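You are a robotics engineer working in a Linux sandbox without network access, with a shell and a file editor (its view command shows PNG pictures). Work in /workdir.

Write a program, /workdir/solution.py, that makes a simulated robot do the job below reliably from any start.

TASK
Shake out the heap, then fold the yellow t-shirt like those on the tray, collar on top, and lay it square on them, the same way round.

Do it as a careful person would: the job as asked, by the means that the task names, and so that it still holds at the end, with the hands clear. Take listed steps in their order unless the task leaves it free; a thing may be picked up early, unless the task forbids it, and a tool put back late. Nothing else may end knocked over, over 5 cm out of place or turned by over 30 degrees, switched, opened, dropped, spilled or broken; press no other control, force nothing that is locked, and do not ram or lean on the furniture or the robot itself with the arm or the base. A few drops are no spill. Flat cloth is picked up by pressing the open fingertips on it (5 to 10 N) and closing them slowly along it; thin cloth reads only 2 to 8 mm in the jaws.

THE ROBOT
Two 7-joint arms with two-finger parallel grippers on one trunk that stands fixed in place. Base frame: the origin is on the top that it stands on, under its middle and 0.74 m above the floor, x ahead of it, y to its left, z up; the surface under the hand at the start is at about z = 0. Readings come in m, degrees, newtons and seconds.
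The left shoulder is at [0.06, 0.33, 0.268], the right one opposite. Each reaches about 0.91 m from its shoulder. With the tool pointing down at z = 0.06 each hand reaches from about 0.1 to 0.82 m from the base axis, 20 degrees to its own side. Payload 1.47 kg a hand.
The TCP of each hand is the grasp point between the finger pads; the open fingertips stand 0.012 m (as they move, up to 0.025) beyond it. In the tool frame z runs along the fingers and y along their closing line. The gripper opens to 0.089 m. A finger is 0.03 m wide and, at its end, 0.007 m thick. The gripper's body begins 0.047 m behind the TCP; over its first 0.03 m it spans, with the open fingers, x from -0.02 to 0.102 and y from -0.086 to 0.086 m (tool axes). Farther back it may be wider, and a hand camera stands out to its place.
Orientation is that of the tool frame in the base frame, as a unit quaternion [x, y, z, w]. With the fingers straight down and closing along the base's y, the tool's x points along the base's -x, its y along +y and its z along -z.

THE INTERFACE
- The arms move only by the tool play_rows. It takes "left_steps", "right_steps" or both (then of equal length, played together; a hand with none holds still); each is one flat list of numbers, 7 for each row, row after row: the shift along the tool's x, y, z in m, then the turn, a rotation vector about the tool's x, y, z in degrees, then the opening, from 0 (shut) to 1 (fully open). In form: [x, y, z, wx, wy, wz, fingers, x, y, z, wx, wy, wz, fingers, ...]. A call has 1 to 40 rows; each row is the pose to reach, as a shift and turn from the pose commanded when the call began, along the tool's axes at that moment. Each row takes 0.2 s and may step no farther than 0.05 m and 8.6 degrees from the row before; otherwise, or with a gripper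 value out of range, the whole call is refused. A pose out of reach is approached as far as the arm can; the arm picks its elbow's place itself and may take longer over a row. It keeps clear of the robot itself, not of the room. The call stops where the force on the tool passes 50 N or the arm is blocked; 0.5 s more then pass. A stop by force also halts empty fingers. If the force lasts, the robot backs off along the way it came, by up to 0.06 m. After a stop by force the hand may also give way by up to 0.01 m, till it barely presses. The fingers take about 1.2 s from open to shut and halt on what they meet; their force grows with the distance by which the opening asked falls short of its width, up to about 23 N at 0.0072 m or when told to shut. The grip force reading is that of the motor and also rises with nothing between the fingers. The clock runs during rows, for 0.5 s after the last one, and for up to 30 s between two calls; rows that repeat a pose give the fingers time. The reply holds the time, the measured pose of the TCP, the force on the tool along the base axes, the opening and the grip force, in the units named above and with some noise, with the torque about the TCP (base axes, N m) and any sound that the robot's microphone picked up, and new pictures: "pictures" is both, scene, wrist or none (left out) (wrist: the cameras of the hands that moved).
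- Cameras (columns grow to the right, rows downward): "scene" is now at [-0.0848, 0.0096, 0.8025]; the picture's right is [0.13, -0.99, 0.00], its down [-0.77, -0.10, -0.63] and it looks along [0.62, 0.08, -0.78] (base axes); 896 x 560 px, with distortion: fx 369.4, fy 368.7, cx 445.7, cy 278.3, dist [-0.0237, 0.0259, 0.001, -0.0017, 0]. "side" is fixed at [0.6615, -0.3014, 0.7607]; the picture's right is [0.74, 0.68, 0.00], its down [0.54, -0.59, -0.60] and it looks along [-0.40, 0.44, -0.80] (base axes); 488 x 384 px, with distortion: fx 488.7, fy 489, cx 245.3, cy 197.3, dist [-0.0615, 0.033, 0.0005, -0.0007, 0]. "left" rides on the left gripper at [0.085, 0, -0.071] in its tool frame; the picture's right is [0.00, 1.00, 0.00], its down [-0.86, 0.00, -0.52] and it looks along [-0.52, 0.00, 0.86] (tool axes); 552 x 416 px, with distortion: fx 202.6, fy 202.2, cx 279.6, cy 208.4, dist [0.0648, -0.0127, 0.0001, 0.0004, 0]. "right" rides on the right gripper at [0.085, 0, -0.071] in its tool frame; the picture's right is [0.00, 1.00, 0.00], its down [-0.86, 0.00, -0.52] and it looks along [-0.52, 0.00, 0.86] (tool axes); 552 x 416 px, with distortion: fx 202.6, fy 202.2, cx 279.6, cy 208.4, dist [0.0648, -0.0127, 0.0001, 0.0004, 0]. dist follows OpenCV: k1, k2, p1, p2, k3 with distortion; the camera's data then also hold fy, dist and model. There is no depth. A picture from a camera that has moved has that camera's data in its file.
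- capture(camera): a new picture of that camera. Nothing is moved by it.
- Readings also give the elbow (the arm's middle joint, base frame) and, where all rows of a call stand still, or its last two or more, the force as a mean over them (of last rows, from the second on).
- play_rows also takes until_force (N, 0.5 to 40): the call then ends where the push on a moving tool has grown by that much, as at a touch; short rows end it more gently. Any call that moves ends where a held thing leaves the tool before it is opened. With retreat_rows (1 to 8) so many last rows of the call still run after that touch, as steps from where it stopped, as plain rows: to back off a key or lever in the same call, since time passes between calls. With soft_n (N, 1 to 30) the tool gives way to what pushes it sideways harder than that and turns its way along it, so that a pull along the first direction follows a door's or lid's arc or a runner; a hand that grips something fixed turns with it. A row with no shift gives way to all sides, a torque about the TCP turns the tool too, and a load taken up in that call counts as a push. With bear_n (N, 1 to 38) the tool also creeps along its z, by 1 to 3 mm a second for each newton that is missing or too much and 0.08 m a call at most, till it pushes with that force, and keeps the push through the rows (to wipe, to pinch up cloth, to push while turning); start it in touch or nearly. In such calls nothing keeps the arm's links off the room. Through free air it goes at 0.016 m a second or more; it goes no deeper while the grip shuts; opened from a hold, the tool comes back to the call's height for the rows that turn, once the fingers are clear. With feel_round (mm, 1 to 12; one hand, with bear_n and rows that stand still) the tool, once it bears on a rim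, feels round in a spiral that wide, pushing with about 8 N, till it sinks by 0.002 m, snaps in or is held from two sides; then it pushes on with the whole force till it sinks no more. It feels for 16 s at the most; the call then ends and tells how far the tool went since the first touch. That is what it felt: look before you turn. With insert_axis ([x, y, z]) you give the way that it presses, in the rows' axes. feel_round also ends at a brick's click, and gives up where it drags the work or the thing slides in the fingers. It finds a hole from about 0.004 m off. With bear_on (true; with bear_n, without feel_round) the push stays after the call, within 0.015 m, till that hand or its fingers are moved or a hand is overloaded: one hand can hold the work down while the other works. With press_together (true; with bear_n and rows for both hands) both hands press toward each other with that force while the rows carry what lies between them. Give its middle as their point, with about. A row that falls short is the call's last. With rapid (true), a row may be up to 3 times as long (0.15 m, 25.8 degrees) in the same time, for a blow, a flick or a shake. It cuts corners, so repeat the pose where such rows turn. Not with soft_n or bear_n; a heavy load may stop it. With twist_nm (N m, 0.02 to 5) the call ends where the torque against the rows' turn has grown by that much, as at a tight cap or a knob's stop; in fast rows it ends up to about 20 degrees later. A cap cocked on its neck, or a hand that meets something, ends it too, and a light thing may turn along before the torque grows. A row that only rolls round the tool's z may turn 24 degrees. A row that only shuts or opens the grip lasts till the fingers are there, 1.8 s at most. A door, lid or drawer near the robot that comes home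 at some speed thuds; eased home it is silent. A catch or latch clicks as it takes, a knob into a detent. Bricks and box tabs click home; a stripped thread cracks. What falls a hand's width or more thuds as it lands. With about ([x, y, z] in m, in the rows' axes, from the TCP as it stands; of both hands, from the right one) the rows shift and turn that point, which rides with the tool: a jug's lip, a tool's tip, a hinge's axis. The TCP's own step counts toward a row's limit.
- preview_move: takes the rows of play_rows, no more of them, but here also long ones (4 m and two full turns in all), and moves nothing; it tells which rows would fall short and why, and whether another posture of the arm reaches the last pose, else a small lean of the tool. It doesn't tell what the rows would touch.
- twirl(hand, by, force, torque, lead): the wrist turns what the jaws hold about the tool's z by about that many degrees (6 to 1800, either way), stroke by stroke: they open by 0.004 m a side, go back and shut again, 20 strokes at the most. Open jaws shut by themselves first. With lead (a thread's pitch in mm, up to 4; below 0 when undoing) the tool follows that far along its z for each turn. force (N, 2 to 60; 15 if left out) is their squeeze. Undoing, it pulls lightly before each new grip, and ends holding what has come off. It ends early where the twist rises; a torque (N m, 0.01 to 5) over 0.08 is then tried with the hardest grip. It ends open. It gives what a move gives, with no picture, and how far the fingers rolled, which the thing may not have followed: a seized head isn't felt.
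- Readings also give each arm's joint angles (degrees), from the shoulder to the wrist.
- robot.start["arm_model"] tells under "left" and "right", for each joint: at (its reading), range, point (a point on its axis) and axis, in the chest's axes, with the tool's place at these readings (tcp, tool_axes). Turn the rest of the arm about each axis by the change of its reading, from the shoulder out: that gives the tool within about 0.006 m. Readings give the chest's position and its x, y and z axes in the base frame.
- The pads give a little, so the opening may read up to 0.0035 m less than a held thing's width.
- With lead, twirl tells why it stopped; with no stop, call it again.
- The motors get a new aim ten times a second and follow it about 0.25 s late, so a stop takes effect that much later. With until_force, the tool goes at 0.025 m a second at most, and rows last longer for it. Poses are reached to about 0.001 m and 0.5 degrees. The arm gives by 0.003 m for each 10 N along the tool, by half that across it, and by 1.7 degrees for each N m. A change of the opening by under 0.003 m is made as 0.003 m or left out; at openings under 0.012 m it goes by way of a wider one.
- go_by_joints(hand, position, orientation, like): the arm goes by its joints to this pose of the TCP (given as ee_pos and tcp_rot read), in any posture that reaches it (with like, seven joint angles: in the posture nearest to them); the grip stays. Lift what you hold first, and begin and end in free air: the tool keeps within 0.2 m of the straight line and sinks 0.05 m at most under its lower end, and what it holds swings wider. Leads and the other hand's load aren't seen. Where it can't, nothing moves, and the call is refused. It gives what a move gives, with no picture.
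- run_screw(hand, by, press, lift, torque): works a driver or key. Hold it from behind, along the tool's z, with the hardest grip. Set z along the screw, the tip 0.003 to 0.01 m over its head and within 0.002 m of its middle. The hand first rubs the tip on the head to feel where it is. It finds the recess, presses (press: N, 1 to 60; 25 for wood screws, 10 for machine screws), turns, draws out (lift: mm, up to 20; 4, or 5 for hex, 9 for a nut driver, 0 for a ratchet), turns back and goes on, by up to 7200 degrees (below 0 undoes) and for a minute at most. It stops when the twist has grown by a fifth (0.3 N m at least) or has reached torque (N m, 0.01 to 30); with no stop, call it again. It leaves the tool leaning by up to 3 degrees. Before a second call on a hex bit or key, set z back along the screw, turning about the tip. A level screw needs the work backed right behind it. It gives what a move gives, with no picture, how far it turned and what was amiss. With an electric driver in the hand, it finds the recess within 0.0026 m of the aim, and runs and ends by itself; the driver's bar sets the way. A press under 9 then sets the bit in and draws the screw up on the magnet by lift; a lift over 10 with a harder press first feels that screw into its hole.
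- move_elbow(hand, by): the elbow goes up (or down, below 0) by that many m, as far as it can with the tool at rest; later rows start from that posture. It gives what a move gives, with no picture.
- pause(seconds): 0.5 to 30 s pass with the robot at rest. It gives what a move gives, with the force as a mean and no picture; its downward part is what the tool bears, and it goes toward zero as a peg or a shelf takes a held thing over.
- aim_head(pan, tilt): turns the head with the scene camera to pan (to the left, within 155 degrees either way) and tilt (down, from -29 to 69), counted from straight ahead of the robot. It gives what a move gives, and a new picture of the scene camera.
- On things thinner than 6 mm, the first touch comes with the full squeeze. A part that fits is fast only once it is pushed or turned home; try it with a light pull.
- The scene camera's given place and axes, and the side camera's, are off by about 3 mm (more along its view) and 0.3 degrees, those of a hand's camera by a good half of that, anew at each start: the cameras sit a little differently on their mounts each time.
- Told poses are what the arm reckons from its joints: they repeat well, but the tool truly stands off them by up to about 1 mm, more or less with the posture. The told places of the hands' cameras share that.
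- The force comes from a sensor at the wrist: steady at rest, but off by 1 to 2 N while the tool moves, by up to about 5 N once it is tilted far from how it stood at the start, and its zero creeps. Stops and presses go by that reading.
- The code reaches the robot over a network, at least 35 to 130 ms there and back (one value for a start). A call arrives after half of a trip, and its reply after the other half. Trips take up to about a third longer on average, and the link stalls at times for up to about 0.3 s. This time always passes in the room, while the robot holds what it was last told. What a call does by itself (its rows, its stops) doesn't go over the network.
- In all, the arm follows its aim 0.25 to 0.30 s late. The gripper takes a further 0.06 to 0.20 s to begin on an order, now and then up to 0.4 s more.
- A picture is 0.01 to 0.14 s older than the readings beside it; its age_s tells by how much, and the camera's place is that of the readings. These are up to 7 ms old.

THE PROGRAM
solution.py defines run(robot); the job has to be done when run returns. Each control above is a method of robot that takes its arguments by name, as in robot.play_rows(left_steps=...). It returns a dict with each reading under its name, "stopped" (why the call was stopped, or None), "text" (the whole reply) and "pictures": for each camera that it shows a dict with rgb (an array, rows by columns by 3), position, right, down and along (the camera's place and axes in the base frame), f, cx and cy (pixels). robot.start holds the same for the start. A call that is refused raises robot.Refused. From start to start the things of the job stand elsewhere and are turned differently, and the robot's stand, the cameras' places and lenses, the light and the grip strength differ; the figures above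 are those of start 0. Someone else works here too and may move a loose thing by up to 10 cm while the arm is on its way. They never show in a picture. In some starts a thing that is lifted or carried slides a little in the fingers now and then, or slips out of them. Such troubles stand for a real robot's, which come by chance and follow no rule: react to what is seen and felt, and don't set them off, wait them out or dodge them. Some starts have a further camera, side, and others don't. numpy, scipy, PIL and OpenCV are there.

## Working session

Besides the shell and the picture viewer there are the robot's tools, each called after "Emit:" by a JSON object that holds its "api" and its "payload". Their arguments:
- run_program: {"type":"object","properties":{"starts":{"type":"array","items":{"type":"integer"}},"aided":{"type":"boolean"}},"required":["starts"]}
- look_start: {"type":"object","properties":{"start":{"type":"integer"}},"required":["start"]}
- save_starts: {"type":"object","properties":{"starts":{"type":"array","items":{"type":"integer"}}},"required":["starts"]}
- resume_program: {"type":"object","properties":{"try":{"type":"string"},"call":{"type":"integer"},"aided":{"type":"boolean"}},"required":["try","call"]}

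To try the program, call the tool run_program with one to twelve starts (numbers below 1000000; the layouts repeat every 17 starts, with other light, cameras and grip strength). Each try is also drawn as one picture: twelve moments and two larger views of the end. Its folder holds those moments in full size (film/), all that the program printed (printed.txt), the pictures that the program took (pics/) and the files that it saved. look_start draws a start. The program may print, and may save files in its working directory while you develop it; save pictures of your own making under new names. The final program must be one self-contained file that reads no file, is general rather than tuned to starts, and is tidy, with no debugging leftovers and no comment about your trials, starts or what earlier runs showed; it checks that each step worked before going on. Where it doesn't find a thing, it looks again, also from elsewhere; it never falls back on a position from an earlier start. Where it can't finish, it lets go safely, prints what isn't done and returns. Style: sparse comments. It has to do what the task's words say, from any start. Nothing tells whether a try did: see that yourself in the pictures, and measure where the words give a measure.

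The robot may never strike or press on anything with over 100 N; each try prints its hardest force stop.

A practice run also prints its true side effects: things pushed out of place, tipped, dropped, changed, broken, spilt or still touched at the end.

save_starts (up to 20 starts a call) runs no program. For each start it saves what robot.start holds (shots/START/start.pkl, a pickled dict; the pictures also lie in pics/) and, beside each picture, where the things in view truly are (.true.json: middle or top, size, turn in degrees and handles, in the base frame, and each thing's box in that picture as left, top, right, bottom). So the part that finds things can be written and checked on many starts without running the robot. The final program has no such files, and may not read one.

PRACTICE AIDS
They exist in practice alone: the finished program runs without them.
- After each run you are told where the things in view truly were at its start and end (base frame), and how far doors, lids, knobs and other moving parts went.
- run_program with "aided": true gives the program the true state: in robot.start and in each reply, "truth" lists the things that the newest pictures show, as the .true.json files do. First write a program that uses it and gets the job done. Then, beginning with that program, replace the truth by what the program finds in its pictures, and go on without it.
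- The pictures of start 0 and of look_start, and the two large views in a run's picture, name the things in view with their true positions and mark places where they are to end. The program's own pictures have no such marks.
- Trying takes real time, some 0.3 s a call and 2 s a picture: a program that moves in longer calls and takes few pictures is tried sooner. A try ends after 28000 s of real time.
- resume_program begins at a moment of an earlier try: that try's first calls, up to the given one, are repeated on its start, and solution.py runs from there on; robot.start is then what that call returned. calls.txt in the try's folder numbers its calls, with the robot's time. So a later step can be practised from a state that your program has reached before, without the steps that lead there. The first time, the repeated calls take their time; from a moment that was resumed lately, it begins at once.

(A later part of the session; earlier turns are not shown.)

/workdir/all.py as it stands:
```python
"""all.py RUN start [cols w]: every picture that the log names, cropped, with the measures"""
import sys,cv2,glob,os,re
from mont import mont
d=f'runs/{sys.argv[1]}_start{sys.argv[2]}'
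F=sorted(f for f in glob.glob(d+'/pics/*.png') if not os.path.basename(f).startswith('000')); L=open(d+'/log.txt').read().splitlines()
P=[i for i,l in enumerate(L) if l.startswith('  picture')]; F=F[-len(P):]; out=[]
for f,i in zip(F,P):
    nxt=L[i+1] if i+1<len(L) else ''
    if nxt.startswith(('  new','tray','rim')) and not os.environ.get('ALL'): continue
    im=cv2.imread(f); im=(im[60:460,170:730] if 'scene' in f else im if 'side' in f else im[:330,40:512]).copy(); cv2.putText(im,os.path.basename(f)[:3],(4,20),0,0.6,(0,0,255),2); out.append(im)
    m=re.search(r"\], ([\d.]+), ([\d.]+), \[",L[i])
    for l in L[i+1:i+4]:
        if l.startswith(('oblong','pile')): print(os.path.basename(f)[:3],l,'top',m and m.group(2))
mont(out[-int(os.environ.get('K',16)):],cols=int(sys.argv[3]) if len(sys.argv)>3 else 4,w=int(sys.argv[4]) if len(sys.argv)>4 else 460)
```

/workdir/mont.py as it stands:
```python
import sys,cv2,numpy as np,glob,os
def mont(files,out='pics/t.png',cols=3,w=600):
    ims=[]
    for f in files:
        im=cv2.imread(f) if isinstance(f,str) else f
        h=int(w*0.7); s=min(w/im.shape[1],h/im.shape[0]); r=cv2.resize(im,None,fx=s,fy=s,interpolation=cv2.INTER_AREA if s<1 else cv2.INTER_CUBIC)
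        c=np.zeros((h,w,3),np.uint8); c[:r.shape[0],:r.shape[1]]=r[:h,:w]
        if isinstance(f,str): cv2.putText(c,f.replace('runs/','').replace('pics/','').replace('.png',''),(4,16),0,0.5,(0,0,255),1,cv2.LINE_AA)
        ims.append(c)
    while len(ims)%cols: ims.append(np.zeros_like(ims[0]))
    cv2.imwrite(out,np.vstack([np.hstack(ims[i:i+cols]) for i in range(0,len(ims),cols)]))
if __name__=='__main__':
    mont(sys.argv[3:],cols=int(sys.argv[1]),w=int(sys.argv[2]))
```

```bash
cd /workdir; cat runs/023_start2/log.txt | cut -c1-260; python3 all.py 023 2
```

```text
wall 0.3 44.25 0.53
edges [0.166, -45.75, 0.968] [0.184, -134.75, 0.268]
  picture
tray [0.505, -0.625, 43.45]
  picture scene [('yellow', [[0.427, 0.079, 0.011], [0.125, -0.078, 0.003], [0.389, -0.353, 0.001], [0.663, -0.2, 0.008]], [0.492, -0.42, 0.002], 0.88, 0.023, [0.399, -0.221, 0.005], None), ('folded', None, None, None, None, [0.502, -0.632, 0.039], -45.0)]
cloth [0.398, -0.2] area 0.998 bunting [0.44, -0.33, 301.078] [1.121000051498413, 1.121000051498413, 1.1490000486373901, 1.093999981880188, 1.055999994277954]
fit [0.449, -0.336, 296.695, 274.916, 0.159] 0.27
carry ('right', 'left') from [[0.256, -0.263], [0.512, -0.135]] to [0.328, -0.079, 119.25] travel -0.144 cost 1.126 2.988
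  travel 0.4
    l 192.5 [0.512, -0.135, 0.076] [27, 0, 0] F [-0.1, -0.2, -0.2] w 0.037 [27, 46, 28, 76, -22, 64, 84] 
    r 192.5 [0.256, -0.263, 0.077] [27, -11, -6] F [-0.1, -0.3, -0.3] w 0.037 [10, -32, 12, 166, 5, 57, -11] 
    l 193.8 [0.512, -0.135, 0.077] [27, -1, 0] F [-0.1, -0.4, -0.1] w 0.037 [46, 43, 0, 76, 0, 61, 72] 
  picture scene [('yellow', [[0.427, 0.079, 0.011], [0.125, -0.078, 0.003], [0.389, -0.353, 0.001], [0.663, -0.2, 0.008]], [0.492, -0.42, 0.002], 0.88, 0.023, [0.399, -0.221, 0.005], None), ('folded', None, None, None, None, [0.506, -0.624, 0.018], -48.0), ('f
  new cloth 0.0
    l 195.0 [0.511, -0.135, 0.007] [27, 0, 0] F [-0.1, -0.3, -0.3] w 0.037 [46, 48, 0, 80, 0, 52, 73] 
    r 195.0 [0.256, -0.263, 0.008] [27, -11, -5] F [0.2, -0.3, -0.2] w 0.037 [8, -16, 14, 170, 4, 38, -9] 
    l 202.0 [0.513, -0.137, 0.002] [27, 1, 0] F [0.2, 0.6, 6.5] w 0.004 [46, 49, 0, 79, 0, 52, 73] 
    r 202.0 [0.257, -0.263, 0.006] [27, -10, -5] F [0.4, 0.7, 7.2] w 0.004 [8, -16, 14, 170, 4, 36, -9] 
    l 205.2 [0.524, -0.134, 0.269] [29, 11, -3] F [-0.4, -0.4, -0.4] w 0.004 [49, 28, -2, 72, -5, 71, 77] 
    r 205.2 [0.274, -0.275, 0.272] [29, -1, 0] F [0.3, -0.7, -0.9] w 0.004 [10, -52, 3, 146, 2, 87, -18] 
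    l 206.9 [0.535, -0.128, 0.268] [29, 11, -3] F [-2.4, -1.6, -0.3] w 0.004 [48, 29, -2, 70, -5, 71, 76] stopped in row 1 (right hand): the force on the tool changed by as much as was asked; the 
    r 206.9 [0.261, -0.282, 0.272] [29, 0, 0] F [2.2, 0.9, -0.5] w 0.004 [10, -56, 2, 147, 2, 89, -18] stopped in row 1 (right hand): the force on the tool changed by as much as was asked; the 
    l 207.7 [0.531, -0.13, 0.269] [29, 11, -3] F [-0.8, -0.8, -0.2] w 0.004 [48, 28, -2, 71, -5, 71, 76] 
    r 207.7 [0.265, -0.279, 0.272] [29, -1, 0] F [0.7, 0.2, -0.6] w 0.004 [10, -54, 2, 147, 2, 88, -18] 
  picture scene [('yellow', [[0.511, -0.081, 0.06], [0.239, -0.261, 0.055], [0.279, -0.265, 0.1], [0.577, -0.089, 0.121]], [0.403, -0.208, 0.034], 0.12, 0.287, [0.402, -0.204, 0.165], None)]
    l 211.8 [0.407, 0.086, 0.017] [29, 0, 0] F [-0.3, -0.9, -0.4] w 0.004 [38, 11, -3, 138, 1, 30, 63] 
    r 211.8 [0.146, -0.062, 0.015] [29, -10, -6] F [0.1, 0.0, 0.4] w 0.004 [21, -7, 49, 158, 20, 39, 22] 
    l 213.2 [0.407, 0.086, 0.017] [29, 0, 0] F [0.0, -0.5, -0.3] w 0.031 [38, 11, -3, 138, 1, 31, 63] 
    r 213.2 [0.146, -0.062, 0.015] [29, -10, -6] F [-0.1, -0.3, -0.2] w 0.031 [21, -7, 49, 158, 20, 39, 22] 
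    l 214.2 [0.408, 0.087, 0.086] [29, 0, 0] F [0.0, -0.2, 0.0] w 0.031 [38, 2, -3, 136, 0, 42, 64] 
    r 214.2 [0.145, -0.061, 0.086] [29, -10, -6] F [-0.3, -0.2, -0.1] w 0.031 [25, -24, 42, 154, 27, 57, 17] 
  travel 0.1
    r 218.0 [0.267, -0.367, 0.28] [-10, 0, 0] F [0.1, -0.2, 0.1] w 0.031 [-5, -55, -3, 146, -3, 89, 4] 
  travel 0.1
    l 222.4 [0.298, -0.027, 0.39] [-60, 0, -12] F [-0.2, -0.4, 0.0] w 0.089 [54, -17, -1, 107, 7, 80, -8] 
  picture left [('yellow', [[0.493, -0.051, 0.001], [0.215, -0.225, 0.011], [0.236, -0.192, 0.006], [0.509, 0.029, 0.001]], [0.394, -0.192, 0.002], 0.51, 0.033, [0.327, -0.071, 0.008], None), ('folded', None, None, None, None, [0.502, -0.632, 0.039], -45.0)]
cloth [0.335, -0.077] area 0.547 bunting [0.338, -0.101, 301.208] [1.1430000066757202, 1.1419999599456787, 1.1540000438690186, 1.1299999952316284, 1.1440000534057617]
oblong [0.339, -0.08, 295.837] size 0.257 0.393 bulge 0.016 filled 0.899 print [0.019, -0.01] 5.371
carry ('right', 'left') from [[0.454, -0.099], [0.358, 0.06]] to [0.442, -0.024, 29.25] travel -0.055 cost 0.173 2.198
  travel 0.2
    l 227.2 [0.356, 0.06, 0.08] [-59, 0, 0] F [-0.2, -0.3, -0.2] w 0.037 [46, -1, -4, 141, 0, 40, -16] 
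    r 227.2 [0.454, -0.099, 0.08] [-59, -6, 10] F [-0.1, -0.3, 0.0] w 0.037 [-6, 10, 32, 129, 9, 44, 78] 
    r 228.6 [0.455, -0.1, 0.08] [-59, -6, 10] F [0.1, -0.3, 0.0] w 0.037 [24, 9, 1, 128, 17, 45, 72] 
  picture scene [('yellow', [[0.493, -0.051, 0.001], [0.215, -0.225, 0.011], [0.236, -0.192, 0.006], [0.509, 0.029, 0.001]], [0.394, -0.192, 0.002], 0.51, 0.033, [0.327, -0.071, 0.008], None)]
  new cloth 0.0
    l 229.7 [0.358, 0.06, 0.01] [-59, 0, 0] F [-0.1, -0.6, 0.0] w 0.037 [46, 9, -3, 143, 1, 28, -18] 
    r 229.7 [0.454, -0.098, 0.011] [-59, -6, 10] F [0.1, -0.4, 0.2] w 0.037 [24, 18, 2, 130, 20, 35, 68] 
    l 232.7 [0.359, 0.058, 0.005] [-59, 0, 0] F [-0.9, -1.0, 7.3] w 0.006 [45, 10, -3, 143, 2, 26, -18] 
    r 232.7 [0.455, -0.096, 0.006] [-59, -6, 10] F [-0.6, -0.4, 8.7] w 0.006 [24, 19, 2, 130, 20, 34, 68] 
    l 236.5 [0.348, 0.03, 0.386] [-61, 0, 0] F [0.2, -0.7, -0.4] w 0.005 [45, -10, 2, 97, 0, 92, -15] 
    r 236.5 [0.441, -0.131, 0.386] [-61, -6, 10] F [-0.2, -0.1, -0.3] w 0.006 [21, -6, -1, 94, 12, 94, 81] 
    l 237.6 [0.346, 0.033, 0.386] [-61, 0, 0] F [0.9, -2.2, -0.4] w 0.005 [44, -11, 2, 98, 0, 92, -15] stopped in row 1 (right hand): the force on the tool changed by as much as was asked; the 
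    r 237.6 [0.443, -0.134, 0.385] [-61, -6, 10] F [-1.1, 1.8, -0.6] w 0.006 [21, -6, -1, 94, 12, 94, 81] stopped in row 1 (right hand): the force on the tool changed by as much as was asked; the 
    l 238.4 [0.348, 0.03, 0.386] [-61, 0, 0] F [0.1, -0.5, -0.5] w 0.005 [44, -10, 2, 97, 0, 93, -15] 
    r 238.4 [0.441, -0.131, 0.385] [-61, -6, 10] F [0.0, -0.1, -0.3] w 0.006 [21, -6, -1, 94, 12, 94, 81] 
  picture scene [('yellow', [[0.44, -0.123, 0.333], [0.441, -0.105, 0.113], [0.4, -0.079, 0.042], [0.444, -0.062, 0.245]], [0.449, -0.176, 0.298], 0.09, 0.4, [0.392, -0.05, 0.266], None)]
    l 243.9 [0.397, 0.056, 0.015] [-61, 0, 0] F [-0.5, -0.6, 0.8] w 0.005 [36, 13, 3, 136, -1, 30, -21] 
    r 243.9 [0.487, -0.105, 0.016] [-61, -6, 10] F [-0.4, -0.4, 0.9] w 0.006 [21, 21, 2, 124, 18, 38, 70] 
    l 245.2 [0.397, 0.056, 0.015] [-61, 0, 0] F [0.1, -0.3, 0.3] w 0.031 [36, 13, 3, 136, -1, 30, -21] 
    r 245.2 [0.487, -0.105, 0.016] [-61, -6, 10] F [0.1, -0.2, 0.1] w 0.031 [21, 21, 2, 124, 18, 38, 70] 
    l 246.2 [0.396, 0.058, 0.085] [-61, 0, 0] F [0.1, -0.3, -0.2] w 0.031 [36, 3, 3, 135, 0, 42, -22] 
    r 246.2 [0.487, -0.105, 0.085] [-61, -6, 10] F [-0.2, 0.0, -0.1] w 0.031 [22, 13, 1, 122, 16, 47, 73] 
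  travel 0.1
    r 250.0 [0.268, -0.367, 0.279] [-10, 0, 0] F [0.1, 0.1, 0.0] w 0.031 [18, -58, -17, 146, -14, 92, 19] 
    r 251.4 [0.268, -0.367, 0.279] [-10, 0, 0] F [0.0, -0.1, -0.1] w 0.031 [-10, -55, 0, 146, 0, 89, 0] 
  travel 0.1
    l 254.6 [0.328, -0.019, 0.39] [-60, 0, -12] F [0.1, -0.5, -0.2] w 0.089 [43, -14, 4, 104, 9, 82, -14] 
  picture left [('yellow', [[0.449, -0.131, 0.01], [0.392, -0.13, 0.002], [0.395, -0.077, 0.001], [0.363, -0.112, 0.01]], [0.435, -0.188, 0.002], 0.3, 0.044, [0.364, -0.069, 0.012], None), ('folded', None, None, None, None, [0.502, -0.632, 0.039], -45.0), ('fo
cloth [0.367, -0.081] area 0.317 bunting [0.383, -0.101, 300.238] [1.0950000286102295, 1.1339999437332153, 1.1540000438690186, 1.1100000143051147, 1.1100000143051147]
oblong [0.367, -0.08, 300.196] size 0.263 0.21 bulge 0.003 filled 0.954 print [0.026, 0.003] 0.042
carry ('right', 'left') from [[0.488, -0.106], [0.394, 0.056]] to [0.442, -0.024, 29.25] travel -0.055 cost 0.157 2.199
  travel 0.2
    l 259.7 [0.395, 0.056, 0.08] [-60, 0, 0] F [0.2, -0.4, -0.3] w 0.037 [37, 4, 2, 135, 0, 41, -20] 
    r 259.7 [0.487, -0.106, 0.08] [-60, -6, 11] F [0.2, -0.2, 0.0] w 0.037 [-11, 16, 35, 123, 4, 46, 80] 
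    r 261.3 [0.487, -0.106, 0.08] [-60, -6, 10] F [0.2, -0.2, 0.0] w 0.037 [22, 13, 1, 122, 16, 47, 71] 
  picture scene [('yellow', [[0.449, -0.131, 0.01], [0.392, -0.13, 0.002], [0.395, -0.077, 0.001], [0.363, -0.112, 0.01]], [0.435, -0.188, 0.002], 0.3, 0.044, [0.364, -0.069, 0.012], None)]
  new cloth 0.0
    l 262.6 [0.394, 0.056, 0.011] [-60, 0, 0] F [-0.3, -0.7, 1.7] w 0.037 [37, 14, 2, 137, -2, 30, -19] 
    r 262.6 [0.488, -0.106, 0.01] [-59, -6, 11] F [-0.1, -0.1, 0.3] w 0.037 [21, 22, 2, 124, 19, 37, 67] 
    l 269.6 [0.394, 0.055, 0.009] [-60, 0, 0] F [-1.0, -0.1, 7.6] w 0.007 [37, 14, 3, 137, -1, 29, -19] 
    r 269.6 [0.488, -0.105, 0.007] [-60, -6, 10] F [-1.4, -1.3, 7.4] w 0.007 [22, 23, 2, 123, 19, 37, 68] 
    l 273.4 [0.348, 0.032, 0.386] [-61, 0, 0] F [0.1, -0.3, -0.6] w 0.006 [37, -10, 8, 98, 2, 93, -16] 
    r 273.4 [0.438, -0.133, 0.386] [-61, -6, 11] F [-0.3, 0.1, -0.3] w 0.007 [20, -7, 0, 95, 12, 94, 81] 
    l 274.5 [0.346, 0.035, 0.386] [-61, 0, 0] F [1.2, -2.6, -0.3] w 0.006 [37, -11, 8, 98, 2, 93, -16] stopped in row 1 (left hand): the force on the tool changed by as much as was asked; the c
    r 274.5 [0.44, -0.136, 0.386] [-61, -6, 11] F [-0.9, 1.9, -0.6] w 0.007 [20, -7, 0, 95, 12, 94, 80] stopped in row 1 (left hand): the force on the tool changed by as much as was asked; the c
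    l 275.5 [0.348, 0.031, 0.386] [-61, 0, 0] F [0.2, -0.3, -0.4] w 0.006 [37, -10, 8, 98, 2, 93, -16] 
    r 275.5 [0.438, -0.132, 0.386] [-61, -6, 11] F [0.0, 0.0, -0.3] w 0.007 [20, -7, 0, 95, 12, 94, 81] 
  picture scene [('yellow', [[0.432, -0.138, 0.344], [0.448, -0.113, 0.127], [0.405, -0.088, 0.055], [0.428, -0.092, 0.252]], [0.449, -0.179, 0.316], 0.09, 0.411, [0.391, -0.054, 0.275], None)]
    l 280.9 [0.399, 0.058, 0.015] [-61, 0, 0] F [-0.4, -0.4, 1.0] w 0.006 [30, 13, 8, 136, -4, 31, -19] 
    r 280.9 [0.489, -0.106, 0.015] [-61, -6, 10] F [-0.2, -0.2, 0.2] w 0.007 [20, 21, 3, 124, 18, 38, 69] 
    l 282.3 [0.399, 0.058, 0.015] [-61, 0, 0] F [0.1, -0.2, 0.2] w 0.031 [30, 13, 8, 136, -4, 30, -19] 
    r 282.3 [0.489, -0.106, 0.015] [-61, -6, 10] F [0.1, -0.3, -0.1] w 0.031 [20, 21, 3, 124, 18, 38, 69] 
    l 283.3 [0.396, 0.058, 0.085] [-61, 0, 0] F [0.1, -0.2, -0.3] w 0.031 [29, 3, 10, 135, -1, 42, -21] 
    r 283.3 [0.487, -0.105, 0.085] [-61, -6, 10] F [-0.3, 0.1, -0.3] w 0.031 [21, 13, 2, 123, 16, 47, 73] 
  travel 0.1
    r 287.1 [0.266, -0.365, 0.281] [-10, 0, 0] F [0.1, -0.1, 0.0] w 0.031 [18, -58, -16, 145, -14, 92, 19] 
    r 288.4 [0.266, -0.366, 0.281] [-10, 0, 0] F [0.4, -0.1, -0.1] w 0.031 [-10, -55, 0, 146, 0, 89, 1] 
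  travel 0.1
    l 291.6 [0.33, -0.018, 0.391] [-60, 0, -12] F [0.1, -0.2, -0.2] w 0.089 [32, -14, 13, 103, 12, 82, -16] 
    l 292.7 [0.33, -0.019, 0.391] [-60, 0, -12] F [-0.1, -0.2, 0.0] w 0.089 [46, -14, 1, 103, 8, 82, -13] 
  picture left [('yellow', [[0.458, -0.128, 0.01], [0.388, -0.144, 0.007], [0.408, -0.082, 0.001], [0.384, -0.126, 0.015]], [0.445, -0.181, 0.002], 0.3, 0.042, [0.372, -0.065, 0.012], None), ('folded', None, None, None, None, [0.502, -0.632, 0.039], -45.0)]
cloth [0.376, -0.076] area 0.316 bunting [0.395, -0.093, 300.767] [1.1100000143051147, 1.1360000371932983, 1.1540000438690186, 1.1100000143051147, 1.121999979019165]
oblong [0.377, -0.074, 299.759] size 0.262 0.207 bulge 0.007 filled 0.964 print [0.026, 0.006] 1.008
122 oblong [0.339, -0.08, 295.837] size 0.257 0.393 bulge 0.016 filled 0.899 print [0.019, -0.01] 5.371 top 0.033
139 oblong [0.367, -0.08, 300.196] size 0.263 0.21 bulge 0.003 filled 0.954 print [0.026, 0.003] 0.042 top 0.044
158 oblong [0.377, -0.074, 299.759] size 0.262 0.207 bulge 0.007 filled 0.964 print [0.026, 0.006] 1.008 top 0.042
```

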